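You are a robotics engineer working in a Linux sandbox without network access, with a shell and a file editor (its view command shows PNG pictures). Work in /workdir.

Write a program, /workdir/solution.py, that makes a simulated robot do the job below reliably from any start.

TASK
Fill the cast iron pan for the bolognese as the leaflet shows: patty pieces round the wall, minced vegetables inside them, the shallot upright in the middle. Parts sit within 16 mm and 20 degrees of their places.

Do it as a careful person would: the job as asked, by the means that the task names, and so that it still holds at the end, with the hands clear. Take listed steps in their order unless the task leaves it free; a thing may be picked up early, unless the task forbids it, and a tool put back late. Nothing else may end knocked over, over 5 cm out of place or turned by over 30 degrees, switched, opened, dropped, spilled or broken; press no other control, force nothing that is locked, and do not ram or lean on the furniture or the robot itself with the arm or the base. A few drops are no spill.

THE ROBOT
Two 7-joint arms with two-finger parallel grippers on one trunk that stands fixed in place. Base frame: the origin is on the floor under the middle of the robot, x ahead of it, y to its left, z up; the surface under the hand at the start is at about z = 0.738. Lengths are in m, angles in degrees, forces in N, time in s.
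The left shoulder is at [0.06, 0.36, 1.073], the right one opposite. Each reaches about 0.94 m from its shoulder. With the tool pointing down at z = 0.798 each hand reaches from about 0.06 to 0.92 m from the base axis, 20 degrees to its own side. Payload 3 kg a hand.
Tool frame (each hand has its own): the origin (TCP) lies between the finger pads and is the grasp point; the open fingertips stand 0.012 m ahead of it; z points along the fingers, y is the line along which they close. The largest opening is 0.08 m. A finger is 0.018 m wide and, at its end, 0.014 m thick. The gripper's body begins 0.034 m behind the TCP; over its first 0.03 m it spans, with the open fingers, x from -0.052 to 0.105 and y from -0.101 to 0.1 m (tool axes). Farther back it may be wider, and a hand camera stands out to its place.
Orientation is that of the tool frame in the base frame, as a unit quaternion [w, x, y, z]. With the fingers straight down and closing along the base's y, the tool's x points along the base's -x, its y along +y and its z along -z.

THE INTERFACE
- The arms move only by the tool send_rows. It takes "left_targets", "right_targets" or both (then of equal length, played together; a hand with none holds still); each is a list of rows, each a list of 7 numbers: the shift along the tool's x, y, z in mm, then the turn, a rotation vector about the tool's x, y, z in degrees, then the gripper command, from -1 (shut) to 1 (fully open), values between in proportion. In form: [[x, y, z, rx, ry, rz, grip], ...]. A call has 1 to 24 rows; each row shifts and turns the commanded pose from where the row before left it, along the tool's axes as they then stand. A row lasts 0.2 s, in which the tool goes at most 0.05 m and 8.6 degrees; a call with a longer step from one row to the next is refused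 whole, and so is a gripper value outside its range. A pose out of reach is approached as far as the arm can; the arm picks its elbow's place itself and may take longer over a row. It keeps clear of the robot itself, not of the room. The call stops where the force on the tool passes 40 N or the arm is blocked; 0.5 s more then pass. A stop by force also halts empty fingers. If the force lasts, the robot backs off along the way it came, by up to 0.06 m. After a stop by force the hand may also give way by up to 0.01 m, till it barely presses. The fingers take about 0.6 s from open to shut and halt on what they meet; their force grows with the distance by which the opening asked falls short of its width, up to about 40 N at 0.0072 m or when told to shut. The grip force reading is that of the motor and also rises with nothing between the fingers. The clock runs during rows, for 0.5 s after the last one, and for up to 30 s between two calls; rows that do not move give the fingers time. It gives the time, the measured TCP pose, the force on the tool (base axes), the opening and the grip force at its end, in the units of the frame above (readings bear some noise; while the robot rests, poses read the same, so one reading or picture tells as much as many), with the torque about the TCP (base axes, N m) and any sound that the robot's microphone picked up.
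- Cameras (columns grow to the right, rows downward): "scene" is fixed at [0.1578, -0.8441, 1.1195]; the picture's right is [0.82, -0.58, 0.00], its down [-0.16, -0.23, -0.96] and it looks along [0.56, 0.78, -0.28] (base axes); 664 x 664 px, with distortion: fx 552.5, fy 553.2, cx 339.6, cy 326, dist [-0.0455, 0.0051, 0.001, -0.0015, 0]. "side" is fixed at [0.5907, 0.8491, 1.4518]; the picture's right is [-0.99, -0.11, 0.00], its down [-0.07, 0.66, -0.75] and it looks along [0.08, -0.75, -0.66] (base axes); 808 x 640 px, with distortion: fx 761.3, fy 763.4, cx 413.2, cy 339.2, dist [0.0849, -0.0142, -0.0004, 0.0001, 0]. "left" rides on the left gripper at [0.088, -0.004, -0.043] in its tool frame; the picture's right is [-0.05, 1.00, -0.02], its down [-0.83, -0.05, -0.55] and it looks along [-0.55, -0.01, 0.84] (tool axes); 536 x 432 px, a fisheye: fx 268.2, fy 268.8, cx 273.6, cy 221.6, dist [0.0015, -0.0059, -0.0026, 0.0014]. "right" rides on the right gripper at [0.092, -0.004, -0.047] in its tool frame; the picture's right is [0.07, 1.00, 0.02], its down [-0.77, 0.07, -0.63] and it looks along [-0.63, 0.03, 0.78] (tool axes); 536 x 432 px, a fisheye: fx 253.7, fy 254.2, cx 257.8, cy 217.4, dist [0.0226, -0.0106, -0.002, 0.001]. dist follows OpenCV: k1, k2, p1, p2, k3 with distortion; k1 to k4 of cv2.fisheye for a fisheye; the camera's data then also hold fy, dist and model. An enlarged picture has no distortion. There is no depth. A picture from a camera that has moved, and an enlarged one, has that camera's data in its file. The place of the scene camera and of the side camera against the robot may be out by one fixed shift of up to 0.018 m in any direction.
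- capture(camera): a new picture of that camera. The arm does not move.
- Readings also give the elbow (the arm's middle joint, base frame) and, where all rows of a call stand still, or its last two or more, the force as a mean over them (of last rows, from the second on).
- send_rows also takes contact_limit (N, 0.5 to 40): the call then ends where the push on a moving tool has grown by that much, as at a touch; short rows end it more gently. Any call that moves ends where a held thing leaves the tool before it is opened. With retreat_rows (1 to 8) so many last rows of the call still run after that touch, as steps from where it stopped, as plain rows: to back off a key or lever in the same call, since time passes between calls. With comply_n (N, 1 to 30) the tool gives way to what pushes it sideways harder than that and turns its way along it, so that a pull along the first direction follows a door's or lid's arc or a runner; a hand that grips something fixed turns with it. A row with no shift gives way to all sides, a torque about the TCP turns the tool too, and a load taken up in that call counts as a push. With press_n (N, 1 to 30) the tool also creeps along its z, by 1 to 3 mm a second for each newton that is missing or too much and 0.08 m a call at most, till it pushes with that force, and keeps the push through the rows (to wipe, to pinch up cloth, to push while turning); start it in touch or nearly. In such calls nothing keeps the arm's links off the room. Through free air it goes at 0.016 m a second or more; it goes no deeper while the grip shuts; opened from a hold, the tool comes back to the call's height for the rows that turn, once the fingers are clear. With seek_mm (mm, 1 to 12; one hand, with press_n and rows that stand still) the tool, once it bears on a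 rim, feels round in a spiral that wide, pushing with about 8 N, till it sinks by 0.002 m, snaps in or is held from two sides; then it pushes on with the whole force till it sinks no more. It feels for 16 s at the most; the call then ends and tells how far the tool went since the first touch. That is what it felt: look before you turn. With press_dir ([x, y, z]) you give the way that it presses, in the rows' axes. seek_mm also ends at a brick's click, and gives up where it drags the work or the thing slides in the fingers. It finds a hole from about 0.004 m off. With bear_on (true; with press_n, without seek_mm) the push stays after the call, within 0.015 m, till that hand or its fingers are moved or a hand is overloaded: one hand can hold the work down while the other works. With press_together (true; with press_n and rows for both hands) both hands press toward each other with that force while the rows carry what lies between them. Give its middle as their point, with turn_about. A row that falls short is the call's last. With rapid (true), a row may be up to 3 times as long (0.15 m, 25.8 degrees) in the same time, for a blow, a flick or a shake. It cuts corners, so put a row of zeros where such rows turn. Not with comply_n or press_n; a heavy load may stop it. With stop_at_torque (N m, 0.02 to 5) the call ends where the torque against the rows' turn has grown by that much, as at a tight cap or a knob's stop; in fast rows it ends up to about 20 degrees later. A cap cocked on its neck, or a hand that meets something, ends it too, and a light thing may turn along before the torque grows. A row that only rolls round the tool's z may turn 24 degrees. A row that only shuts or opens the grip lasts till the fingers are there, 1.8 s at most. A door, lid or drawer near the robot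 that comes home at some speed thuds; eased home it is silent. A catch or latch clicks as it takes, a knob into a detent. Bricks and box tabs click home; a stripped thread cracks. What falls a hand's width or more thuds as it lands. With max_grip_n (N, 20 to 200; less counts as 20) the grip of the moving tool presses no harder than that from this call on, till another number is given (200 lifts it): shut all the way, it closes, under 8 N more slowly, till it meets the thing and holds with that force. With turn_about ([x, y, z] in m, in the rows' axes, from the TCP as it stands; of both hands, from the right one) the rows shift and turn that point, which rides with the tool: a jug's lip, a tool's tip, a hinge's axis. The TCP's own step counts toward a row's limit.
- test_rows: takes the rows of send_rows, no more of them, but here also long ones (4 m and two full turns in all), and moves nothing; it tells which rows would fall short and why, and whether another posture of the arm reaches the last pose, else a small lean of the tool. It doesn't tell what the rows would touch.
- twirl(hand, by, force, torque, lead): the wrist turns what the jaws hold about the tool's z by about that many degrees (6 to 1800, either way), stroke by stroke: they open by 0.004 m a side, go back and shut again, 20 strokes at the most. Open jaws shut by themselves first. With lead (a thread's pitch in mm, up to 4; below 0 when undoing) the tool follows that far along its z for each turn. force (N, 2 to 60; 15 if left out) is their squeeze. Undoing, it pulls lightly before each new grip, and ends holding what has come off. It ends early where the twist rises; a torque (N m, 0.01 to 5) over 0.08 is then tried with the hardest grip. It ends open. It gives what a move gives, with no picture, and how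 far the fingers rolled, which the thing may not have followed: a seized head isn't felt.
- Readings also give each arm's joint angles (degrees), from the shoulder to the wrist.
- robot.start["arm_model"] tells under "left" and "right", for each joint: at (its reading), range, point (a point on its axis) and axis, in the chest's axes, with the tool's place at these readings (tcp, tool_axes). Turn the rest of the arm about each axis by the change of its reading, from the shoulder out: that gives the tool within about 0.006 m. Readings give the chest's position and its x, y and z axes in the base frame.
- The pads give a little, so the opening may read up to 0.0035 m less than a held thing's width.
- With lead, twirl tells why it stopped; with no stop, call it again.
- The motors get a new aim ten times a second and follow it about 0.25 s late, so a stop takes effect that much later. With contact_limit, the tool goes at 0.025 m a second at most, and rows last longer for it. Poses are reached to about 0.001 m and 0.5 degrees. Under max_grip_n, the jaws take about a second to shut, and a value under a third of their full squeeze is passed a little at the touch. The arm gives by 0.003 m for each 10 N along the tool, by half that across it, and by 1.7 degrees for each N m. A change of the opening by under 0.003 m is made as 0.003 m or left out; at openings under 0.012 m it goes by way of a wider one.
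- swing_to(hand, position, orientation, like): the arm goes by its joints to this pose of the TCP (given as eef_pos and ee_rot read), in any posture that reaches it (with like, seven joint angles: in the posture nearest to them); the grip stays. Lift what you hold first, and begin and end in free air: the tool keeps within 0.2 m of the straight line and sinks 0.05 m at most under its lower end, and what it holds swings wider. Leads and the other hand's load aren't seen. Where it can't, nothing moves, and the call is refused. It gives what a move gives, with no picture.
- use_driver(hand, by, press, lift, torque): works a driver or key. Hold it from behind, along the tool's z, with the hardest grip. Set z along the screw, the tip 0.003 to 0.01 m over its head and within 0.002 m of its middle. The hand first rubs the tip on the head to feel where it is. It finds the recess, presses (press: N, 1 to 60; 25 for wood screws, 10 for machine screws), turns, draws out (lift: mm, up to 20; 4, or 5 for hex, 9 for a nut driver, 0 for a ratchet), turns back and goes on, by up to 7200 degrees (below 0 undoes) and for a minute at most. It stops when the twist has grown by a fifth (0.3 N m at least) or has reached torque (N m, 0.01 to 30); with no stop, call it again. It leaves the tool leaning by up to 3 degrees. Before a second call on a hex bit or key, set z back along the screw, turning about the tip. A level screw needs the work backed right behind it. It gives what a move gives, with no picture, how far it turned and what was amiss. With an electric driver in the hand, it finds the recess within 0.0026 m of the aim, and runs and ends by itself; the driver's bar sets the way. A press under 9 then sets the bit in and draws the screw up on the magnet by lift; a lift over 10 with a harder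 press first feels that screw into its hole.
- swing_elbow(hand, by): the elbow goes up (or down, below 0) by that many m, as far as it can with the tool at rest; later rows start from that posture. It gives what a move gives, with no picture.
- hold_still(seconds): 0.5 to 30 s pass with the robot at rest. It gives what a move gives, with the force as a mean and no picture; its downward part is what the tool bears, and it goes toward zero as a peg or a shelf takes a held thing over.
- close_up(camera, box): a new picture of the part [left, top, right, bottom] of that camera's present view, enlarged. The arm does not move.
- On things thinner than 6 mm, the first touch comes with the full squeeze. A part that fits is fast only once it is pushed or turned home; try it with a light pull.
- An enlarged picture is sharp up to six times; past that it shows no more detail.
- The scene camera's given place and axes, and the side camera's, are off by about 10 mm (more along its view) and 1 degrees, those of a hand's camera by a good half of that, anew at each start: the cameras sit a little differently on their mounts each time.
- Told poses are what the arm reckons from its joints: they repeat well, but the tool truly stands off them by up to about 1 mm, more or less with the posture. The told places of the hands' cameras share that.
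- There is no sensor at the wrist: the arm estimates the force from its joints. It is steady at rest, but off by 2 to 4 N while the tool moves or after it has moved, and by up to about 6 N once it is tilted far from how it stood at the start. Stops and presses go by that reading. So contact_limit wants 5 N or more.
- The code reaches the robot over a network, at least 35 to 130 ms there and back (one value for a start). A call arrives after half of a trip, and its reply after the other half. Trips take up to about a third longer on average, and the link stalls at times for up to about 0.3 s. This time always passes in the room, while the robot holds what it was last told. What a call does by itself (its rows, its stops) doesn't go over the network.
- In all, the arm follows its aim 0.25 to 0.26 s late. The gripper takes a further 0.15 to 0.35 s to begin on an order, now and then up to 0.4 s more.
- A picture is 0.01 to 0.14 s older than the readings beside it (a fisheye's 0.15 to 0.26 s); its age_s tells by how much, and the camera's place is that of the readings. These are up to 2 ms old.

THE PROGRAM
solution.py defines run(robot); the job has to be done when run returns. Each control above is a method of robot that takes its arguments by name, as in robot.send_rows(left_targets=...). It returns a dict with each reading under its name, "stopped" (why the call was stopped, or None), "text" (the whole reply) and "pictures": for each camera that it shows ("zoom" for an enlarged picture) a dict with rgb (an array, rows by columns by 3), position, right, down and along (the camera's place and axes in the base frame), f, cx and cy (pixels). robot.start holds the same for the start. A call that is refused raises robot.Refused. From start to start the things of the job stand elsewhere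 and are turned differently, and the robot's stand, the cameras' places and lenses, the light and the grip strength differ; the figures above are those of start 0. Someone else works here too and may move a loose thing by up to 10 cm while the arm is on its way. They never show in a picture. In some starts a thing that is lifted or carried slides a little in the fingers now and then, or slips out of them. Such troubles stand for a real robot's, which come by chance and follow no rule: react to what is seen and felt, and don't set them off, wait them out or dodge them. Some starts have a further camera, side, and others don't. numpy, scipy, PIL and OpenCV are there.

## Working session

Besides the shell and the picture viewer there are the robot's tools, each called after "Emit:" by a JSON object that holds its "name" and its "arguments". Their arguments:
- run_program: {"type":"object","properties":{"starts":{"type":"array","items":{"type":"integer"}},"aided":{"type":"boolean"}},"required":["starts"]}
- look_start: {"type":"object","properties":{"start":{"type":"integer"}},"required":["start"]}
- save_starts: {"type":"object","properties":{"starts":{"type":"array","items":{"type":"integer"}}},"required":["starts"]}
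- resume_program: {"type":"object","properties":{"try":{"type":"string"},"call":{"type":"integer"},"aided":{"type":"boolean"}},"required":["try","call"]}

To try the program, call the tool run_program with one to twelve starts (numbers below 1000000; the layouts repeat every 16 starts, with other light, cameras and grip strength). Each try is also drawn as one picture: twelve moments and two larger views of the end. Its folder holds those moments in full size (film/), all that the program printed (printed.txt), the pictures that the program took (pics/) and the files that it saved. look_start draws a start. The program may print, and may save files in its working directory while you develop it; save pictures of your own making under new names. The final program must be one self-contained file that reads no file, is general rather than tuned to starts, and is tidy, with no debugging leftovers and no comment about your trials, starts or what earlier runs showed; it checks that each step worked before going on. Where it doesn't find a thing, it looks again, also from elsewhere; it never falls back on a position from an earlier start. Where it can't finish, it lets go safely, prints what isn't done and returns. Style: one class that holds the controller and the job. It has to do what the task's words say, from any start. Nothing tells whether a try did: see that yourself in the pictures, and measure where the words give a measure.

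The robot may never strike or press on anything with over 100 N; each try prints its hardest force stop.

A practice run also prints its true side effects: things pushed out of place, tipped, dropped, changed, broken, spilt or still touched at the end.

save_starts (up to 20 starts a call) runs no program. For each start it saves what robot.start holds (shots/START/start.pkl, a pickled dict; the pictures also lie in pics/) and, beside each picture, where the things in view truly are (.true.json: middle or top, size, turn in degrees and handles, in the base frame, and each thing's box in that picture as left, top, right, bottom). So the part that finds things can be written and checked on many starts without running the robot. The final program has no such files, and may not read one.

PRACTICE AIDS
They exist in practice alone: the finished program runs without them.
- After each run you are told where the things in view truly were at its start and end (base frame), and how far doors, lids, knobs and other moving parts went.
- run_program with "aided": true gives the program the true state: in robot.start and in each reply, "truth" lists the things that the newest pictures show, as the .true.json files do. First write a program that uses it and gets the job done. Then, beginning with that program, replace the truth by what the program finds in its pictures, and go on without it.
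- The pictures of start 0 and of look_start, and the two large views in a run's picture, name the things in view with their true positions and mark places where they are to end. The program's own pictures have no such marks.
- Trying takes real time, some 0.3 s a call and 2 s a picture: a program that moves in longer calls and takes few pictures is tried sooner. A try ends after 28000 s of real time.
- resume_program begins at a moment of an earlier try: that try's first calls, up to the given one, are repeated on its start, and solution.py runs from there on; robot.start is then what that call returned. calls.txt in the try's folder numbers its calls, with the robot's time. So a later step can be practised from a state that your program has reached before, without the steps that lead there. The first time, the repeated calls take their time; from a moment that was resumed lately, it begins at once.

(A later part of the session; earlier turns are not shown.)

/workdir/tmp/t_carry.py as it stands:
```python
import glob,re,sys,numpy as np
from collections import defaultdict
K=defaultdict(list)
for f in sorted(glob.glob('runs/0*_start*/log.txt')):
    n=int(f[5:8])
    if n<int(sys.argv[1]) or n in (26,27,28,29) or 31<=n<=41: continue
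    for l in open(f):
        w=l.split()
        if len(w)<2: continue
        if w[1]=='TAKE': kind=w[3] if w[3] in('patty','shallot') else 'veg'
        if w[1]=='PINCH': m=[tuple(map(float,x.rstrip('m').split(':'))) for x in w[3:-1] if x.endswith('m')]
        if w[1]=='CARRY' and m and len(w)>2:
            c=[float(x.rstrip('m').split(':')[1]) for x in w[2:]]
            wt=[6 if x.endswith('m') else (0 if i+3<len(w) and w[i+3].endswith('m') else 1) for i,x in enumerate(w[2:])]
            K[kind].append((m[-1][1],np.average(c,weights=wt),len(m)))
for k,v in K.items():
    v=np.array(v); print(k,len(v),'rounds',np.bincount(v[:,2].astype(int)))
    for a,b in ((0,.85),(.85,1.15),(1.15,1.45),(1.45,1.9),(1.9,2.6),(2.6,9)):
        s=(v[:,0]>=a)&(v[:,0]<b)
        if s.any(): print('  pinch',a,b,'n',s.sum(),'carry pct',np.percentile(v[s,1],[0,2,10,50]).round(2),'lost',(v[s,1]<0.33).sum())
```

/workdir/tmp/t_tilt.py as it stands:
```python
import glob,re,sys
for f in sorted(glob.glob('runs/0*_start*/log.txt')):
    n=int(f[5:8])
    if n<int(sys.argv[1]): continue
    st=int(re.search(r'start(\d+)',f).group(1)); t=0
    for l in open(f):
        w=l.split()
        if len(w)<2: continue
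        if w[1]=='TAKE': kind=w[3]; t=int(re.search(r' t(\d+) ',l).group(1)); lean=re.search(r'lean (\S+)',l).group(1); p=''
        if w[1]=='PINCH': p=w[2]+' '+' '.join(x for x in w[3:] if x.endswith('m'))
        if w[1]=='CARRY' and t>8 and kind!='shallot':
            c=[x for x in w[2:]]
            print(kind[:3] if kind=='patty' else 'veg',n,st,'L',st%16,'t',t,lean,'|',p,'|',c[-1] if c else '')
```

```bash
cd /workdir; python3 tmp/t_tilt.py 55; python3 tmp/t_carry.py 55; python3 tmp/t_pinch.py 55 | grep -v "  L"; tail -50 runs/055_start14001/log.txt | cut -c1-220
```

```text
pat 55 14000 L 0 t 21 3/24 | 41.7 41.9:0.8m 41.4:2.0m | 41.4:1.5
veg 55 14000 L 0 t 17 16/12 | 30.2 30.4:1.6m | 30.4:1.4
veg 55 14000 L 0 t 32 27/30 | 30.2 31.1:2.9m | 31.1:2.7
pat 55 14003 L 3 t 24 0/0 | 39.3 39.1:0.6m 38.4:1.5m | 38.4:1.4m
veg 55 14003 L 3 t 28 5/30 | 28.4 28.5:1.4m | 28.1:1.2
veg 55 14007 L 7 t 28 7/24 | 26.5 27.2:1.6m | 27.2:1.3
pat 55 14012 L 12 t 21 33/12 | 41.6 42.1:0.3m 41.3:1.4m | 41.3:1.7
pat 55 14015 L 15 t 18 18/0 | 38.0 38.0:0.4m 37.4:1.3m | 37.4:1.2m
pat 55 14016 L 0 t 22 8/30 | 41.4 41.6:1.4m | 41.6:1.7
veg 55 14016 L 0 t 22 22/12 | 30.0 30.5:1.4m | 30.5:1.1m
veg 55 14016 L 0 t 30 28/30 | 30.0 32.4:2.7m | 32.4:2.7
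pat 55 14019 L 3 t 21 21/0 | 39.2 39.4:1.5m | 39.4:1.3
veg 55 14019 L 3 t 25 5/24 | 28.4 28.5:1.2m | 28.5:1.2m
pat 55 14032 L 0 t 21 4/24 | 41.9 41.6:0.2m 40.9:1.1m 40.6:1.7m | 40.6:1.6
veg 55 14032 L 0 t 27 28/33 | 30.3 30.8:1.6m | 30.4:0.7m
veg 55 14032 L 0 t 19 18/12 | 30.3 30.4:1.5m | 30.4:1.4
patty 100 rounds [ 0 13 64 23]
  pinch 0 0.85 n 2 carry pct [1.2  1.2  1.21 1.25] lost 0
  pinch 0.85 1.15 n 9 carry pct [0.94 0.94 0.95 1.3 ] lost 0
  pinch 1.15 1.45 n 39 carry pct [0.94 0.98 1.04 1.34] lost 0
  pinch 1.45 1.9 n 35 carry pct [1.16 1.23 1.3  1.6 ] lost 0
  pinch 1.9 2.6 n 15 carry pct [1.35 1.44 1.67 1.85] lost 0
veg 65 rounds [ 0 11 32 22]
  pinch 0 0.85 n 6 carry pct [0.6  0.63 0.75 1.06] lost 0
  pinch 0.85 1.15 n 28 carry pct [0.75 0.78 0.85 1.06] lost 0
  pinch 1.15 1.45 n 16 carry pct [0.85 0.9  1.04 1.21] lost 0
  pinch 1.45 1.9 n 12 carry pct [0.7  0.78 1.06 1.54] lost 0
  pinch 1.9 2.6 n 1 carry pct [3.05 3.05 3.05 3.05] lost 0
  pinch 2.6 9 n 2 carry pct [2.65 2.65 2.67 2.72] lost 0
shallot 9 rounds [0 9]
  pinch 1.45 1.9 n 2 carry pct [1.6  1.6  1.6  1.62] lost 0
  pinch 1.9 2.6 n 1 carry pct [2.55 2.55 2.55 2.55] lost 0
  pinch 2.6 9 n 6 carry pct [2.3  2.3  2.3  2.58] lost 0
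patty 100 first force pct [0.    0.    0.175 0.6   0.9   1.4   1.5   1.5  ] last [0.8   1.    1.45  2.005 2.201 2.3  ]
  stop share by last force [(np.float64(0.8), 4, np.float64(0.0)), (np.float64(1.0), 7, np.float64(0.0)), (np.float64(1.2), 23, np.float64(0.0)), (np.float64(1.4), 28, np.float64(0.04)), (np.float64(1.6), 17, np.float64(0.0)), (np.float64(1.8), 11, np.float64(0.0)), (np.float64(2.0), 6, np.float64(0.0)), (np.float64(2.2), 4, np.float64(0.0))]
veg 65 first force pct [0.064 0.1   0.4   0.6   1.    1.6   2.772 2.9  ] last [0.764 0.8   1.1   1.8   2.772 2.9  ]
  stop share by last force [(np.float64(0.6), 1, np.float64(0.0)), (np.float64(0.8), 14, np.float64(0.0)), (np.float64(1.0), 19, np.float64(0.16)), (np.float64(1.2), 10, np.float64(0.0)), (np.float64(1.4), 10, np.float64(0.3)), (np.float64(1.6), 6, np.float64(0.33)), (np.float64(1.8), 3, np.float64(0.0)), (np.float64(2.6), 1, np.float64(0.0)), (np.float64(2.8), 1, np.float64(1.0))]
shallot 9 first force pct [1.516 1.58  2.4   2.6   2.9   3.    3.    3.   ] last [1.516 1.58  2.6   3.    3.    3.   ]
  stop share by last force [(np.float64(1.4), 1, np.float64(0.0)), (np.float64(1.6), 1, np.float64(0.0)), (np.float64(2.4), 1, np.float64(0.0)), (np.float64(2.6), 2, np.float64(0.0)), (np.float64(2.8), 2, np.float64(0.0)), (np.float64(3.0), 2, np.float64(0.0))]
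[1069] STOP right stopped in row 1 (right hand): the held thing left the tool; the commanded pose is now the measured one [0.8069, -0.5477, 0.7771] [-0.2, 0.8, 0.1]
[1074] PINCH 31.5 40.7:0.0 37.7:0.1 34.7:0.0 31.9:0.1 31.8:0.2m 31.1:0.4 31.1:0.6m 30.5:0.8 30.5:1.0m True
[1086] CREEP [-0.2 -0.4 62. ] [-0.1 -0.1 -0.3] 0.2 [-0.1, -0.1, -1.2]
[1091] CARRY 30.5:1.3 30.5:1.4
[1098] LOOK d65 F 1.0s ca(0.655,-0.242 z3.2 t4 D1.0) pa(0.664,-0.089 z3.4 t4 D1.2) pa(0.713,-0.285 z2.9 t2 D1.2) ce(0.696,-0.223 z3.4 t19 D1.3) ca(0.659,-0.146 z2.9 t4 D1.3) pa(0.724,-0.112 z3.1 t2 D1.3) pa(0.558,-0.155 
[1113] LOOK d66 N 0.4s ce(0.860,0.127 z-0.6 t3 D1.3) on(0.869,0.054 z-1.2 t6 D1.5)
[1113] TAKE left celery [0.86  0.127 0.757] t0 -> [ 0.618 -0.168  0.762] cost 7.3 slack 12 lean 18/18 rise 9.5/10.5
[1122] PRINT Trying again: the celery is no longer where it was seen
[1129] LOOK d68 N 0.6s on(0.870,0.055 z0.1 t4 D1.1) ce(0.933,0.094 z0.4 t3 D1.1)
[1129] TAKE left onion [0.87  0.055 0.757] t0 -> [ 0.416 -0.086  0.757] cost 39.0 slack 12 lean 30/30 rise 9.5/10.5
[1152] CREEP [ 0.1 -0.4 33.3] [-0.3  0.1 -0.3] 0.1 [-1.7, 0.7, 0.8]
[1174] PINCH 31.5 41.0:0.1 38.0:0.1 35.0:0.1 32.2:0.4 32.2:0.4m 31.4:0.1 31.4:0.6m 30.7:1.0 30.7:0.8m True
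[1188] ELBOW left [   6.   38.   42.  110.    1.   56. -122.] [  20.   33.   26.  110.   14.   57. -130.] None [-0.1  0.  -0.2] 1.1
[1193] FITPAN [ 0.66  -0.194  0.   ] 0.1506 -94.0
[1201] CREEP [ 1.4  1.6 62.2] [-0.3 -0.8  0.2] 0.4 [-1.0, 1.5, 0.5]
[1205] CARRY 30.7:0.6 30.7:1.1m 30.7:1.3
[1213] LOOK d71 F 1.5s ca(0.655,-0.241 z5.6 t4 D1.2) pa(0.664,-0.088 z5.9 t9 D1.2) pa(0.762,-0.170 z5.9 t8 D1.3) ca(0.659,-0.146 z6.2 t18 D1.4) ce(0.697,-0.221 z6.0 t5 D1.5) pa(0.649,-0.298 z5.0 t6 D1.5) pa(0.713,-0.284 
[1230] LOOK d72 N 0.2s on(0.417,-0.088 z-1.4 t1 D0.6)
[1230] TAKE right onion [ 0.417 -0.088  0.757] t0 -> [ 0.615 -0.215  0.762] cost 3.7 slack 12 lean 12/12 rise 6.0/7.0
[1239] CREEP [-0.2  0.3 32.8] [ 0.7  0.3 -0.1] 0.1 [1.2, 0.3, -1.0]
[1255] PINCH 31.5 40.7:0.1 37.7:0.0 34.7:0.0 31.7:0.1 31.7:0.1m 31.2:2.0 31.2:1.4m True
[1267] CREEP [ 0.4  0.3 62.8] [0.4 0.6 0.7] 0.3 [-0.8, 1.0, 0.8]
[1271] CARRY 31.2:1.9 31.2:1.6
[1279] LOOK d75 F 1.1s ca(0.654,-0.241 z5.2 t2 D0.9) ce(0.696,-0.222 z5.4 t2 D0.9) pa(0.554,-0.219 z5.1 t4 D1.0) ca(0.659,-0.147 z4.0 t6 D1.1) pa(0.600,-0.102 z4.8 t4 D1.2) on(0.701,-0.173 z4.6 t8 D1.2) pa(0.664,-0.089 z
[1299] LOOK d76 N 0.6s ce(0.933,0.095 z0.1 t2 D1.2)
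[1299] PRINT Trying again: no piece can be brought to an open place
[1311] LOOK d77 N 0.2s ce(0.933,0.095 z-0.4 t3 D1.3)
[1311] PRINT Trying again: no piece can be brought to an open place
[1323] LOOK d78 N 0.2s ce(0.933,0.095 z0.3 t4 D1.2)
[1323] PRINT Trying again: no piece can be brought to an open place
[1334] LOOK d79 N 0.1s ce(0.933,0.095 z-0.9 t4 D1.2)
[1334] PRINT Trying again: no piece can be brought to an open place
[1346] LOOK d80 N 0.1s ce(0.933,0.094 z0.1 t3 D1.2)
[1346] PRINT Trying again: no piece can be brought to an open place
[1358] LOOK d81 N 0.1s ce(0.933,0.094 z-0.5 t4 D1.3)
[1358] PRINT Trying again: no piece can be brought to an open place
[1370] LOOK d82 N 0.1s ce(0.933,0.094 z0.7 t6 D1.1)
[1370] PRINT Trying again: no piece can be brought to an open place
[1381] LOOK d83 N 0.1s ce(0.933,0.095 z-0.1 t1 D1.2)
[1381] PRINT Trying again: no piece can be brought to an open place
[1393] LOOK d84 N 0.1s ce(0.933,0.094 z-0.1 t4 D1.2)
[1393] PRINT Trying again: no piece can be brought to an open place
[1404] LOOK d85 N 0.1s ce(0.933,0.094 z0.1 t4 D1.2)
[1404] PRINT Trying again: no piece can be brought to an open place
[1417] LOOK d86 N 0.2s ce(0.934,0.095 z0.0 t9 D1.2)
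[1417] PRINT Trying again: no piece can be brought to an open place
[1429] LOOK d87 N 0.1s ce(0.934,0.095 z-0.9 t3 D1.4)
[1429] PRINT Trying again: no piece can be brought to an open place
[1434] PRINT Not done: the pan still lacks 1 celery, 1 shallot
[1442] LOOK d88 F 1.0s on(0.701,-0.173 z4.9 t1 D0.8) ce(0.696,-0.222 z4.8 t2 D0.8) ca(0.655,-0.241 z4.3 t6 D0.8) ca(0.659,-0.147 z4.7 t8 D0.9) pa(0.762,-0.169 z4.6 t6 D1.2) pa(0.601,-0.102 z4.8 t6 D1.2) pa(0.664,-0.089 z
```

```bash
cd /workdir; grep -n -E "PRINT|PAN|TAKE|STOP" runs/055_start14012/log.txt | cut -c1-200; ls runs/055_start14012 | head -100
```

```text
1:[65] FITPAN [ 0.694 -0.167  0.   ] 0.1507 -86.0
3:[76] STOP right stopped in row 18 (right hand): the force on the tool changed by as much as was asked; the commanded pose now lies on the row's line, as far along as the tool got [0.6953, -0.1657, 0
5:[78] STOP right stopped in row 4 (right hand): the force on the tool changed by as much as was asked; the commanded pose now lies on the row's line, as far along as the tool got [0.6955, -0.1652, 0.
7:[82] FITPAN [ 0.695 -0.166  0.   ] 0.1515 -86.0
8:[82] FITPAN [ 0.691 -0.164  0.   ] 0.1483 -86.0
9:[88] PAN [ 0.691 -0.164  0.   ] 0.1483 -86.0 table 0.7465 leaf [ 0.872 -0.154  0.747] 0.226 59.9 {'right': array([ 0.006, -0.001, -0.013,  0.001,  0.003, -0.006]), 'left': array([ 0.003,  0.002, -0.
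21:[213] TAKE right patty [ 0.732 -0.381  0.769] t0 -> [ 0.698 -0.268  0.764] cost 6.0 slack 12 lean 0/0 rise 9.5/14.5
28:[278] TAKE left patty [0.677 0.21  0.769] t0 -> [ 0.624 -0.084  0.764] cost 6.2 slack 12 lean 0/0 rise 9.5/14.5
36:[347] TAKE left patty [0.613 0.247 0.769] t0 -> [ 0.594 -0.203  0.764] cost 7.5 slack 12 lean 6/6 rise 9.5/14.5
43:[413] TAKE right patty [ 0.865 -0.452  0.769] t0 -> [ 0.792 -0.189  0.764] cost 7.2 slack 12 lean 12/12 rise 9.5/14.5
50:[470] TAKE right patty [ 0.577 -0.515  0.769] t0 -> [ 0.746 -0.075  0.764] cost 10.6 slack 12 lean 12/12 rise 9.5/14.5
57:[532] TAKE left patty [0.569 0.156 0.769] t0 -> [ 0.589 -0.139  0.764] cost 6.5 slack 12 lean 6/6 rise 9.5/14.5
64:[602] TAKE right patty [ 0.712 -0.545  0.769] t0 -> [ 0.758 -0.244  0.764] cost 6.0 slack 12 lean 24/24 rise 9.5/10.5
118:[1049] TAKE left patty [0.636 0.057 0.769] t0 -> [ 0.684 -0.06   0.764] cost 6.7 slack 12 lean 0/0 rise 9.5/14.5
125:[1116] TAKE right patty [ 0.552 -0.396  0.763] t21 -> [ 0.635 -0.253  0.764] cost 7.6 slack 12 lean 33/12 rise 8.9/14.5
132:[1170] TAKE right patty [0.554 0.082 0.769] t0 -> [ 0.788 -0.125  0.764] cost 12.3 slack 12 lean 0/0 rise 9.5/14.5
140:[1236] TAKE left onion [0.77  0.251 0.768] t0 -> [ 0.73  -0.138  0.763] cost 4.1 slack 12 lean 24/24 rise 9.5/10.5
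145:[1287] PRINT Trying again: the pan's rim is not found
148:[1301] TAKE left carrot [0.843 0.172 0.768] t0 -> [ 0.688 -0.118  0.763] cost 8.1 slack 12 lean 18/18 rise 9.5/10.5
156:[1383] TAKE left onion [0.77  0.252 0.768] t0 -> [ 0.73  -0.138  0.763] cost 4.1 slack 12 lean 24/24 rise 9.5/10.5
161:[1442] PRINT Trying again: the pan's rim is not found
164:[1456] TAKE left onion [0.771 0.252 0.768] t0 -> [ 0.73  -0.138  0.763] cost 4.8 slack 12 lean 24/24 rise 9.5/10.5
167:[1499] FITPAN [ 0.691 -0.164  0.   ] 0.1484 -86.5
172:[1525] TAKE left celery [0.781 0.064 0.768] t0 -> [ 0.649 -0.144  0.763] cost 2.7 slack 12 lean 6/6 rise 6.0/7.0
179:[1598] TAKE right celery [ 0.761 -0.605  0.768] t0 -> [ 0.733 -0.185  0.763] cost 2.1 slack 12 lean 0/0 rise 6.0/7.0
186:[1664] TAKE right onion [ 0.768 -0.538  0.768] t0 -> [ 0.652 -0.19   0.763] cost 2.3 slack 12 lean 6/6 rise 6.0/7.0
193:[1730] TAKE right carrot [ 0.818 -0.474  0.768] t0 -> [ 0.694 -0.211  0.763] cost 7.0 slack 12 lean 0/0 rise 9.5/14.5
200:[1808] TAKE left shallot [0.817 0.096 0.782] t0 -> [ 0.691 -0.164  0.777] cost 6.2 slack 12 lean 24/24 rise 9.5/10.5
207:[1858] PRINT The pan is filled.
calls.txt
d001_scan.pkl
d002_scan.pkl
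d003_scan.pkl
d004_scan.pkl
d005_scan.pkl
d006_scan.pkl
d007_scan.pkl
d008_scan.pkl
d009_scan.pkl
d010_scan.pkl
d011_scan.pkl
d012_piece.pkl
d013_pan.pkl
d014_scan.pkl
d015_scan.pkl
d016_piece.pkl
d017_pan.pkl
d018_scan.pkl
d019_scan.pkl
d020_piece.pkl
d021_pan.pkl
d022_scan.pkl
d023_scan.pkl
d024_piece.pkl
d025_pan.pkl
d026_scan.pkl
d027_scan.pkl
d028_piece.pkl
d029_pan.pkl
d030_scan.pkl
d031_scan.pkl
d032_piece.pkl
d033_pan.pkl
d034_scan.pkl
d035_scan.pkl
d036_piece.pkl
d037_pan.pkl
d038_scan.pkl
d039_scan.pkl
d040_scan.pkl
d041_scan.pkl
d042_scan.pkl
d043_scan.pkl
d044_scan.pkl
d045_scan.pkl
d046_scan.pkl
d047_scan.pkl
d048_scan.pkl
d049_scan.pkl
d050_scan.pkl
d051_scan.pkl
d052_scan.pkl
d053_scan.pkl
d054_scan.pkl
d055_scan.pkl
d056_scan.pkl
d057_scan.pkl
d058_scan.pkl
d059_scan.pkl
d060_scan.pkl
d061_scan.pkl
d062_scan.pkl
d063_scan.pkl
d064_scan.pkl
d065_scan.pkl
d066_scan.pkl
d067_scan.pkl
d068_scan.pkl
d069_scan.pkl
d070_scan.pkl
d071_scan.pkl
d072_scan.pkl
d073_scan.pkl
d074_scan.pkl
d075_scan.pkl
d076_scan.pkl
d077_scan.pkl
d078_scan.pkl
d079_scan.pkl
d080_scan.pkl
d081_scan.pkl
d082_scan.pkl
d083_scan.pkl
d084_scan.pkl
d085_scan.pkl
d086_scan.pkl
d087_piece.pkl
d088_pan.pkl
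d089_scan.pkl
d090_scan.pkl
d091_piece.pkl
d092_pan.pkl
d093_scan.pkl
d094_scan.pkl
d095_piece.pkl
d096_pan.pkl
d097_scan.pkl
d098_scan.pkl
d099_piece.pkl
```

View /workdir/runs/055_start14001/film.png

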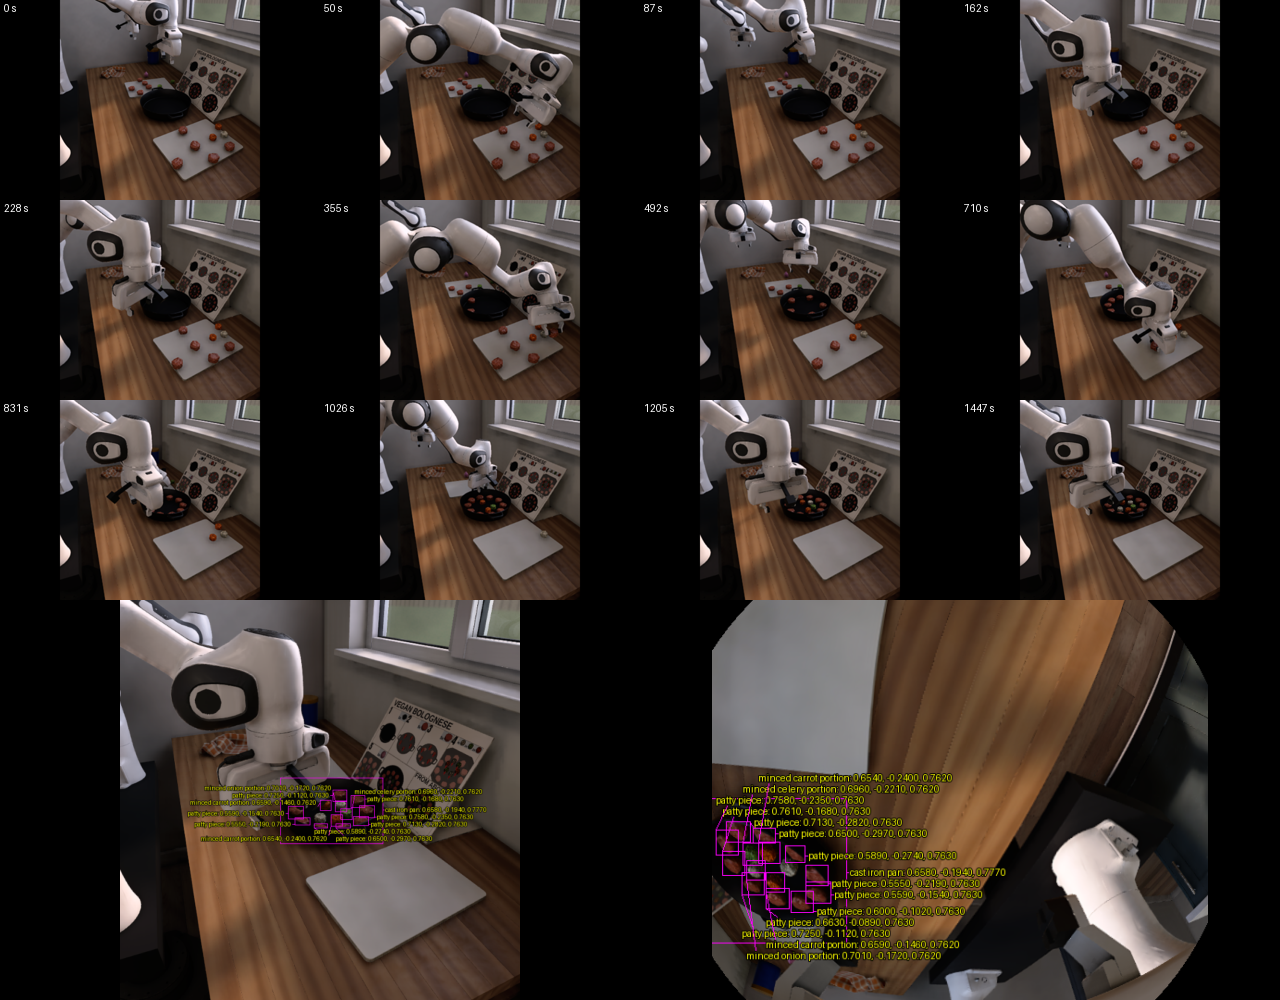

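```bash
cd /workdir; ls tmp/*.py | tr '\n' ' '; echo; grep -n " PAN " runs/055_start14001/log.txt | cut -c1-200; for f in tmp/t_reach*.py tmp/ld.py tmp/t_plan*.py; do [ -f $f ] && { echo "== $f"; head -50 $f; }; done 2>/dev/null | head -150; ls runs/055_start14001/pics | tail -5
```

```text
tmp/collect.py tmp/collect2.py tmp/debug_tail.py tmp/drop_tail.py tmp/ed.py tmp/exp_head.py tmp/exp_sweep.py tmp/force_tail.py tmp/inj_pinch.py tmp/inj_rim.py tmp/leaf.py tmp/lib0.py tmp/mkres.py tmp/mont.py tmp/off.py tmp/rec.py tmp/res_tail.py tmp/seq.py tmp/solution_047.py tmp/t1.py tmp/t10.py tmp/t11.py tmp/t12.py tmp/t13.py tmp/t14.py tmp/t15.py tmp/t16.py tmp/t17.py tmp/t18.py tmp/t19.py tmp/t2.py tmp/t20.py tmp/t21.py tmp/t22.py tmp/t23.py tmp/t24.py tmp/t25.py tmp/t26.py tmp/t27.py tmp/t28.py tmp/t29.py tmp/t3.py tmp/t30.py tmp/t31.py tmp/t4.py tmp/t40.py tmp/t41.py tmp/t42.py tmp/t43.py tmp/t44.py tmp/t45.py tmp/t46.py tmp/t47.py tmp/t48.py tmp/t49.py tmp/t5.py tmp/t50.py tmp/t51.py tmp/t52.py tmp/t53.py tmp/t54.py tmp/t55.py tmp/t6.py tmp/t60.py tmp/t61.py tmp/t62.py tmp/t7.py tmp/t8.py tmp/t9.py tmp/t_carry.py tmp/t_end.py tmp/t_pinch.py tmp/t_slip.py tmp/t_tilt.py tmp/v1.py tmp/v2.py 
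9:[92] PAN [ 0.657 -0.195  0.   ] 0.1504 -94.0 table 0.746 leaf [ 0.831 -0.203  0.746] 0.226 59.8 {'right': array([ 0.002, -0.003,  0.002, -0.002, -0.013,  0.002]), 'left': array([ 0.003,  0.001, -0.0
936_zoom.png
940_zoom.json
940_zoom.png
943_zoom.json
943_zoom.png
```

```bash
cd /workdir; cat parts/c_vision.py; sed -n 64,120p runs/055_start14012/log.txt | cut -c1-200
```

```text
    # ---------------------------------------------------------------- pictures

    @staticmethod
    def remounted(view, error):
        """The view with its camera shifted and turned on its bracket."""
        axes = Rotation.from_rotvec(error[3:]).as_matrix() @ view.axes
        return view.but(eye=view.eye + error[:3] @ view.axes, axes=axes)

    @staticmethod
    def as_view(picture):
        return Record(
            rgb=picture["rgb"].astype(np.float32), eye=np.array(picture["position"]),
            axes=np.array([picture[key] for key in ("right", "down", "along")]),
            focal=np.array([picture["f"], picture.get("fy", picture["f"])]),
            middle=np.array([picture["cx"], picture["cy"]]),
            fisheye=picture["dist"] if picture.get("model") == "fisheye" else None)

    @staticmethod
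    def project(view, points):
        local = (points - view.eye) @ view.axes.T
        slope = local[..., :2] / np.maximum(local[..., 2:], 1e-3)
        if view.fisheye is not None:
            radius = np.linalg.norm(slope, axis=-1, keepdims=True) + 1e-9
            angle = np.arctan(radius)
            slope = slope * angle * np.polyval([*view.fisheye[::-1], 1], angle ** 2) / radius
        return np.clip(slope * view.focal + view.middle, -5000, 5000).astype(np.float32)

    def camera_on_tool(self, hand):
        """A hand's camera with its place and axes in the tool frame."""
        camera = self.as_view(self.robot.start["pictures"][hand])
        position, rotation = self.pose(hand)
        camera.eye = rotation.inv().apply(camera.eye - position)
        camera.axes = rotation.inv().apply(camera.axes)
        return camera

    def hand_view(self, hand, picture, finger_margin):
        """A hand camera's picture, with a mask of what the lens and the fingers leave free."""
        view = self.remounted(self.as_view(picture), self.mount_error[hand])
        view.free = np.ones(view.rgb.shape[:2], np.uint8)
        if view.fisheye is not None:
            rows, columns = np.indices(view.free.shape) - view.middle[::-1, None, None]
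            view.free[np.hypot(rows, columns) > 0.51 * view.free.shape[1]] = 0
        position, rotation = self.pose(hand)
        for low, high in FINGER + (0, self.opening(hand) / 2, 0):
            box = np.where(list(np.ndindex(2, 2, 2)), low - finger_margin, high + finger_margin)
            for corners in (box, box * (1, -1, 1)):
                pixels = self.project(view, position + rotation.apply(corners)).astype(np.int32)
                cv2.fillConvexPoly(view.free, cv2.convexHull(pixels), 0)
        return view

    def capture(self, hand):
        margin = 0.004 if self.mount_error[hand].any() else 0.012
        return self.hand_view(hand, self.robot.capture(camera=hand)["pictures"][hand], margin)

    def close_up(self, hand, spot, half_angle):
        position, rotation = self.pose(hand)
        camera = self.remounted(self.camera[hand], self.mount_error[hand])
        half = int(camera.focal[0] * np.radians(half_angle))
        middle = self.project(camera, rotation.inv().apply(spot - position)).astype(int)
        middle = np.clip(middle, half, np.array(camera.rgb.shape[1::-1]) - half)
        reply = self.robot.close_up(camera=hand, box=np.r_[middle - half, middle + half].tolist())
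        return self.hand_view(hand, reply["pictures"]["zoom"], 0.002)

    def plan_view(self, view, middle, half, step, angle=0.0, normal=UP):
        """The picture redrawn on a square in space, its columns running along that angle."""
        axes = np.array([heading(angle), np.cross(normal, heading(angle))])
        ticks = np.arange(-half, half, step)
        points = middle + ticks[None, :, None] * axes[0] + ticks[:, None, None] * axes[1]
        pixels = self.project(view, points)
        rgb = cv2.remap(view.rgb, pixels, None, cv2.INTER_LINEAR, borderMode=cv2.BORDER_REPLICATE)
        seen = cv2.remap(view.free, pixels, None, cv2.INTER_NEAREST) > 0
        return Record(rgb=rgb, seen=seen, points=points, axes=axes, normal=normal, step=step,
                      eye=view.eye)

    @staticmethod
    def on_plan(plan, points):
        """Where these points show in a plan view, in its pixels."""
        corner, normal, rays = plan.points[0, 0], plan.normal, points - plan.eye
        hits = plan.eye + rays * ((corner - plan.eye) @ normal / (rays @ normal))[..., None]
        return (hits - corner) @ plan.axes.T / plan.step

    @staticmethod
    def detail(plan, widest):
        """Fine structure of a plan view, free of its brightness."""
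        grey = np.log(plan.rgb.mean(-1) + 0.15 * plan.rgb.mean() + 2)
        return np.clip(128 + 160 * (blur(grey, 0.7) - blur(grey, widest)), 0, 255).astype(np.uint8)

    @staticmethod
    def chroma(rgb):
        level = np.log(rgb + 0.02 * rgb.max(-1, keepdims=True) + 1)
        return level[..., [0, 2]] - level[..., [1]]

    def white_of(self, plans):
        """The colour that a white board has in these plan views of it."""
        pixels = np.vstack([plan.rgb[plan.seen] for plan in plans])
        pixels = pixels[pixels.sum(1) >= np.median(pixels.sum(1))]
        blueness = self.chroma(pixels) @ (-1, 1)
        white = np.median(pixels[blueness >= np.percentile(blueness, 70)], axis=0)
        return white / white.mean()

    def matches(self, first, second):
        """The same corners in two plan views, as points on their plane."""
        images = [self.detail(plan, 12) for plan in (first, second)]
        shared = grown(first.seen & second.seen, -12).astype(np.uint8)
        here = cv2.goodFeaturesToTrack(blur(images[0], 1.2), 120, 0.02, 7, mask=shared, blockSize=9)
        if here is None:
            return np.zeros((2, 0, 3))
        window = dict(winSize=(25, 25), maxLevel=3)
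        there, found, _ = cv2.calcOpticalFlowPyrLK(*images, here, None, **window)
        back, refound, _ = cv2.calcOpticalFlowPyrLK(*images[::-1], there, None, **window)
        good = (found & refound > 0) & (np.linalg.norm(here - back, axis=-1) < 0.5)
        return first.points[0, 0] + np.array([here[good], there[good]]) @ first.axes * first.step

    def fit_mount(self, views):
        """The bracket error that makes views taken from one spot agree."""
        middle = views[0].eye * FLAT + (self.table + 0.025) * UP
        error = np.zeros(6)

        def disagreement(guess, pairs):
            gaps = []
            for pair in pairs:
                hits = []
                for view, rays in pair:
                    view = self.remounted(view, guess)
                    rays = rays @ view.axes
                    hits.append(view.eye + rays * (middle[2] - view.eye[2]) / rays[:, 2:])
                gaps.append((hits[0] - hits[1])[:, :2].ravel())
            return 1000 * np.concatenate(gaps)

        for loss in ("soft_l1", "cauchy", "cauchy"):
            moved = [self.remounted(view, error) for view in views]
            plans = [self.plan_view(view, middle, 0.24, 0.001) for view in moved]
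            pairs = [[(views[i], (points - moved[i].eye) @ moved[i].axes.T)
                      for i, points in zip((0, k), self.matches(plans[0], plans[k]))]
                     for k in range(1, len(views))]
            if sum(len(pair[0][1]) >= 8 for pair in pairs) < 2:
                raise Setback("too little in view to calibrate a hand camera")
            fit = least_squares(disagreement, error, args=(pairs,), loss=loss, f_scale=0.5,
                                x_scale=0.01)
            error = fit.x
        if np.median(abs(fit.fun)) > 0.8:
            raise Setback("a hand camera's calibration does not fit")
        return error

    def stereo(self, views, middle, half, step):
        """Plan views of a pair, and the point in space that each pixel of the first shows."""
        baseline = views[1].eye - views[0].eye
        first, second = plans = [self.plan_view(view, middle, half, step, bearing(baseline))
                                 for view in views]
        images = [self.detail(plan, 6) for plan in plans]
        matcher = cv2.StereoSGBM_create(
            -48, 128, 5, P1=200, P2=1000, disp12MaxDiff=1, preFilterCap=63, uniquenessRatio=10,
            speckleWindowSize=150, speckleRange=1, mode=cv2.STEREO_SGBM_MODE_HH)
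        padded = [np.pad(image, ((0, 0), (80, 48)), constant_values=128) for image in images]
        shift = matcher.compute(*padded)[:, 80:-48].astype(np.float32) / 16
        rows, columns = np.indices(shift.shape, np.float32)
        warped = cv2.remap(images[1], columns - shift, rows, cv2.INTER_LINEAR)
        seen = cv2.remap(second.seen.astype(np.uint8), columns - shift, rows, cv2.INTER_NEAREST)
        a, b = (image - blur(image, 3) for image in (images[0], warped))
        likeness = blur(a * b, 3) / np.sqrt(blur(a * a, 3) * blur(b * b, 3) + 16)
        sure = (likeness > 0.5) & (shift > -48) & first.seen & (seen > 0)
        span = np.linalg.norm(baseline)
        depth = span / np.maximum(span + shift * step, 0.1 * span)
        points = first.eye + (first.points - first.eye) * depth[..., None]
        return Record(plans=plans, points=points, sure=sure, step=step, middle=middle)

    # ---------------------------------------------------------------- pan and leaflet

    def rim_level(self, radius):
        return self.table + RIM_HEIGHT * radius

    def redness(self, view, points):
        """Log of the red channel at rows and columns of points (the iron has least); NaN unseen."""
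        pixels = self.project(view, points)
        red = np.log(blur(view.rgb[..., 0], 0.7) + 0.15 * view.rgb[..., 0].mean() + 1)
        seen = cv2.remap(view.free, pixels, None, cv2.INTER_NEAREST) > 0
        return np.where(seen, cv2.remap(red, pixels, None, cv2.INTER_LINEAR), np.nan)

    def spot_pan(self, view):
        """Rough middle and radius of the best dark circle of a pan's size."""
        step = 0.003
        plan = self.plan_view(view, np.array([0.68, 0, self.rim_level(0.14)]), 0.54, step)
        red = self.redness(view, plan.points)
        slopes = [np.clip(np.nan_to_num(slope), -0.15, 0.15) for slope in np.gradient(blur(red, 1))]
        offsets = np.indices((121, 121)) - 60.0
        distance = np.hypot(*offsets) + 1e-9
        found = []
        for radius in np.arange(0.12, 0.166, 0.004):
            ring = abs(distance - radius / step) < 1.5
            score = sum(cv2.filter2D(slope, -1, ring * offset / distance / ring.sum())
                        for slope, offset in zip(slopes, offsets))
            score[abs(plan.points[..., 0] - 0.68) > 0.25] = 0
            found.append((score.max(), plan.points.reshape(-1, 3)[score.argmax()], radius))
        return max(found, key=lambda circle: circle[0])[1:]

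    def rim_points(self, view, middle, radius, reach):
        """Edge points near a supposed rim, for the directions in which it is in view."""
        spokes = heading(np.arange(0, 360, 2.0))
        middle = middle * FLAT + (self.rim_level(radius) - 0.002) * UP
        radii = radius + np.arange(-reach, reach, 0.0005)
        red = self.redness(view, middle + spokes[:, None] * radii[:, None])
        rise = red[:, 6:] - red[:, :-6]
        usable = ~np.isnan(rise).any(1) & (spokes @ (view.eye - middle) < radius)
        return middle + spokes[usable] * radii[3 + rise[usable].argmax(1), None]

    def fit_pan(self, view):
        """The pan's middle, radius and handle angle in a view from above."""
        middle, radius = self.spot_pan(view)
        for reach in (0.02, 0.01, 0.008):
            edge = self.rim_points(view, middle, radius, reach)
            if len(edge) < 70:
                raise Setback("the pan is not in view")
            fit = least_squares(lambda x: 1000 * (apart(edge[:, :2], x[:2]) - x[2]),
                                [*middle[:2], radius], loss="cauchy", f_scale=100 * reach)
            middle, radius = fit.x * FLAT, fit.x[2]
        if np.mean(abs(fit.fun) < 1.5) < 0.55:
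            raise Setback("the pan's rim is not found")
        radius += RIM_BEVEL
        return Record(middle=middle, radius=radius, angle=self.handle_angle(view, middle, radius))

    def handle_angle(self, view, middle, radius):
        """Bearing of the right handle: where two dark loops stand opposite each other."""
        angles = np.arange(-180, 180, 0.5)
        outward, across = heading(angles)[:, None], heading(angles + 90)[:, None]
        middle = middle + (self.rim_level(radius) - 0.006) * UP

        def along_loop(growth):
            legs = [(out, side * (0.23 + growth)) for out in (1.07, 1.1, 1.13) for side in (-1, 1)]
            bar = [(1.19 + growth, side) for side in np.linspace(-0.16, 0.16, 9)]
            out, side = radius * np.array(legs + bar).T[..., None]
            return self.redness(view, middle + out * outward + side * across)

        contrast = np.minimum(along_loop(-0.08), along_loop(0.08)) - along_loop(0)
        score = np.clip(np.nan_to_num(contrast), -0.2, 0.5).mean(1).reshape(2, -1).sum(0)
        return angles[gaussian_filter(score, 2, mode="wrap").argmax()]

    def fit_leaflet(self, views, pan):
        """The slanting card behind the pan: the middle of its foot, its axes and half width."""
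        middle = pan.middle + (0.28, 0, self.table + 0.06)
        scan = self.stereo(views, middle, 0.36, 0.0015)
        points = scan.points[scan.sure]
        points = points[(abs(points[:, 2] - self.table - 0.1) < 0.085)
                        & (apart(points, pan.middle) > pan.radius + 0.01)
                        & (apart(points, middle) < 0.32)]
        if len(points) < 500:
            raise Setback("the leaflet is not in view")
        triples = points[self.chance.integers(len(points), size=(3, 400))]
        normals = unit(np.cross(triples[1] - triples[0], triples[2] - triples[0]) + 1e-12)
        close = abs(points @ normals.T - dot(triples[0], normals)) < 0.004
        card = points[close[:, np.argmax(close.sum(0) * (abs(abs(normals[:, 2]) - 0.6) < 0.3))]]
        normal = np.linalg.svd(card - card.mean(0), full_matrices=False)[2][2]
        normal *= np.sign(normal[2])
        across = unit(np.cross(normal, UP))
        slope = np.cross(across, normal)
        foot = card.mean(0) - slope * (card[:, 2].mean() - self.table) / slope[2]
        ends = []
        for outward in (across, -across):
            marks = np.percentile((card - foot) @ outward, 99) + np.arange(-0.04, 0.03, 0.001)
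            grid = foot + marks[:, None, None] * outward + np.linspace(0.01, 0.1)[:, None] * slope
            rgb = cv2.remap(views[0].rgb, self.project(views[0], grid), None, cv2.INTER_LINEAR)
            warmth = np.median(self.chroma(rgb) @ (1, -1), axis=1)
            ends.append(foot + outward * marks[3 + np.argmax(warmth[6:] - warmth[:-6])])
        return Record(foot=np.mean(ends, 0), axes=np.array([across, slope, normal]),
                      half=apart(*ends) / 2)

[602] TAKE right patty [ 0.712 -0.545  0.769] t0 -> [ 0.758 -0.244  0.764] cost 6.0 slack 12 lean 24/24 rise 9.5/10.5
[609] CREEP [ 0.4 -0.6 34.1] [0.8 0.6 0.6] 0.2 [1.3, -0.3, 0.2]
[624] PINCH 41.6 51.0:0.0 48.0:0.0 45.0:0.1 42.3:0.7 42.1:0.5m 41.3:1.4 41.3:1.6m True
[636] CREEP [-0.   0.3 61.9] [-0.1  0.5  0.3] 0.2 [1.2, -0.8, 0.5]
[640] CARRY 41.3:1.4 41.3:1.6
[647] LOOK d38 F 2.3s pa(0.794,-0.190 z6.4 t10 D1.3) pa(0.627,-0.085 z8.1 t8 D1.5) pa(0.697,-0.269 z7.8 t5 D2.1) pa(0.759,-0.244 z6.4 t7 D2.6) sh(0.743,-0.081 z5.4 t0 D2.3)
[655] LOOK d39 F 2.6s pa(0.794,-0.190 z3.7 t6 D1.4) pa(0.627,-0.083 z4.9 t10 D1.6) sh(0.697,-0.269 z5.0 t0 D2.2) sh(0.744,-0.081 z5.1 t0 D2.3) sh(0.757,-0.243 z5.1 t0 D2.3)
[664] LOOK d40 F 3.5s pa(0.626,-0.083 z4.0 t8 D1.7) pa(0.794,-0.189 z4.8 t15 D2.7) pa(0.697,-0.270 z3.6 t12 D2.2) sh(0.756,-0.243 z5.1 t0 D2.4) sh(0.743,-0.081 z5.1 t0 D2.4)
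[675] LOOK d41 F 1.7s ca(0.817,-0.474 z8.9 t2 D0.9) on(0.767,-0.538 z8.9 t2 D1.5) pa(0.552,-0.395 z5.0 t23 D2.0)
[684] LOOK d42 F 0.7s ca(0.818,-0.474 z8.7 t4 D1.1) ce(0.761,-0.606 z8.6 t4 D1.2) on(0.768,-0.538 z7.7 t8 D1.5)
[692] LOOK d43 F 1.5s ce(0.761,-0.606 z9.0 t4 D1.1) on(0.768,-0.538 z7.8 t4 D1.7)
[701] LOOK d44 F 0.8s ca(0.818,-0.475 z9.2 t6 D1.1) ce(0.761,-0.605 z8.6 t5 D1.2) on(0.769,-0.539 z8.4 t20 D1.6)
[712] LOOK d45 F 2.3s ce(0.782,0.065 z6.9 t3 D0.9) pa(0.553,0.081 z7.9 t6 D1.3) pa(0.635,0.056 z7.2 t8 D1.4)
[721] LOOK d46 F 2.0s ce(0.781,0.064 z7.1 t6 D1.1) ca(0.844,0.172 z6.9 t10 D1.3) sh(0.816,0.095 z7.0 t0 D1.4) on(0.769,0.251 z7.0 t7 D1.7)
[731] LOOK d47 F 0.2s on(0.769,0.251 z8.7 t4 D1.0)
[738] LOOK d48 F 1.0s on(0.769,0.251 z8.3 t6 D1.1) ca(0.843,0.173 z7.9 t5 D1.2)
[752] LOOK d49 N 0.8s 
[759] LOOK d50 N 0.8s 
[767] LOOK d51 N 0.1s 
[775] LOOK d52 N 0.1s 
[782] LOOK d53 N 0.1s 
[788] LOOK d54 N 0.1s 
[796] LOOK d55 N 0.1s 
[803] LOOK d56 N 0.1s pa(0.552,-0.395 z4.5 t23 D1.4)
[811] LOOK d57 N 0.1s 
[820] LOOK d58 N 0.1s 
[829] LOOK d59 N 0.1s 
[837] LOOK d60 N 0.1s 
[844] LOOK d61 N 1.0s 
[852] LOOK d62 N 0.4s pa(0.551,-0.396 z5.0 t20 D1.5)
[860] LOOK d63 N 0.1s 
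[867] LOOK d64 N 0.1s on(0.767,-0.539 z8.2 t3 D0.8)
[874] LOOK d65 N 0.3s ca(0.818,-0.474 z8.1 t3 D0.6) on(0.768,-0.538 z7.7 t2 D0.7)
[882] LOOK d66 N 0.1s 
[889] LOOK d67 N 0.1s 
[897] LOOK d68 N 0.1s ce(0.761,-0.605 z8.9 t1 D0.8)
[904] LOOK d69 N 0.1s ce(0.761,-0.605 z9.1 t1 D0.6)
[911] LOOK d70 N 0.1s 
[919] LOOK d71 N 0.1s 
[932] LOOK d72 N 0.1s pa(0.635,0.058 z8.6 t2 D1.2)
[939] LOOK d73 N 0.7s pa(0.635,0.057 z8.9 t2 D1.1)
[946] LOOK d74 N 0.3s ce(0.782,0.064 z7.6 t2 D0.6) sh(0.817,0.096 z6.0 t0 D1.1)
[954] LOOK d75 N 0.7s pa(0.553,0.081 z7.7 t3 D1.2) pa(0.635,0.058 z7.2 t3 D1.6)
[962] LOOK d76 N 0.8s sh(0.816,0.095 z6.0 t0 D1.3)
[970] LOOK d77 N 0.1s 
[977] LOOK d78 N 0.2s ca(0.843,0.173 z8.0 t1 D0.8) on(0.770,0.251 z8.5 t2 D1.0)
[985] LOOK d79 N 0.1s 
[992] LOOK d80 N 0.1s ca(0.843,0.172 z6.8 t4 D0.8)
[1000] LOOK d81 N 0.1s 
[1006] LOOK d82 N 0.1s on(0.770,0.251 z8.0 t1 D0.7)
[1014] LOOK d83 N 0.1s 
[1021] LOOK d84 N 0.1s 
[1034] LOOK d85 F 1.4s pa(0.793,-0.189 z5.6 t5 D1.3) pa(0.590,-0.143 z4.0 t7 D1.3) pa(0.595,-0.203 z4.1 t5 D1.4) pa(0.627,-0.084 z4.8 t10 D1.4) pa(0.697,-0.270 z4.5 t4 D1.5) pa(0.745,-0.077 z5.7 t11 D
[1049] LOOK d86 N 1.0s pa(0.636,0.057 z8.5 t4 D1.2)
[1049] TAKE left patty [0.636 0.057 0.769] t0 -> [ 0.684 -0.06   0.764] cost 6.7 slack 12 lean 0/0 rise 9.5/14.5
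[1057] CREEP [ 0.5 -0.3 34.4] [-0.2 -0.6  0.3] 0.1 [1.0, 0.0, 0.2]
[1072] PINCH 41.6 50.7:0.1 47.7:0.1 44.7:0.1 41.9:0.6 41.9:0.8m 41.2:1.4 41.2:1.7m True
```

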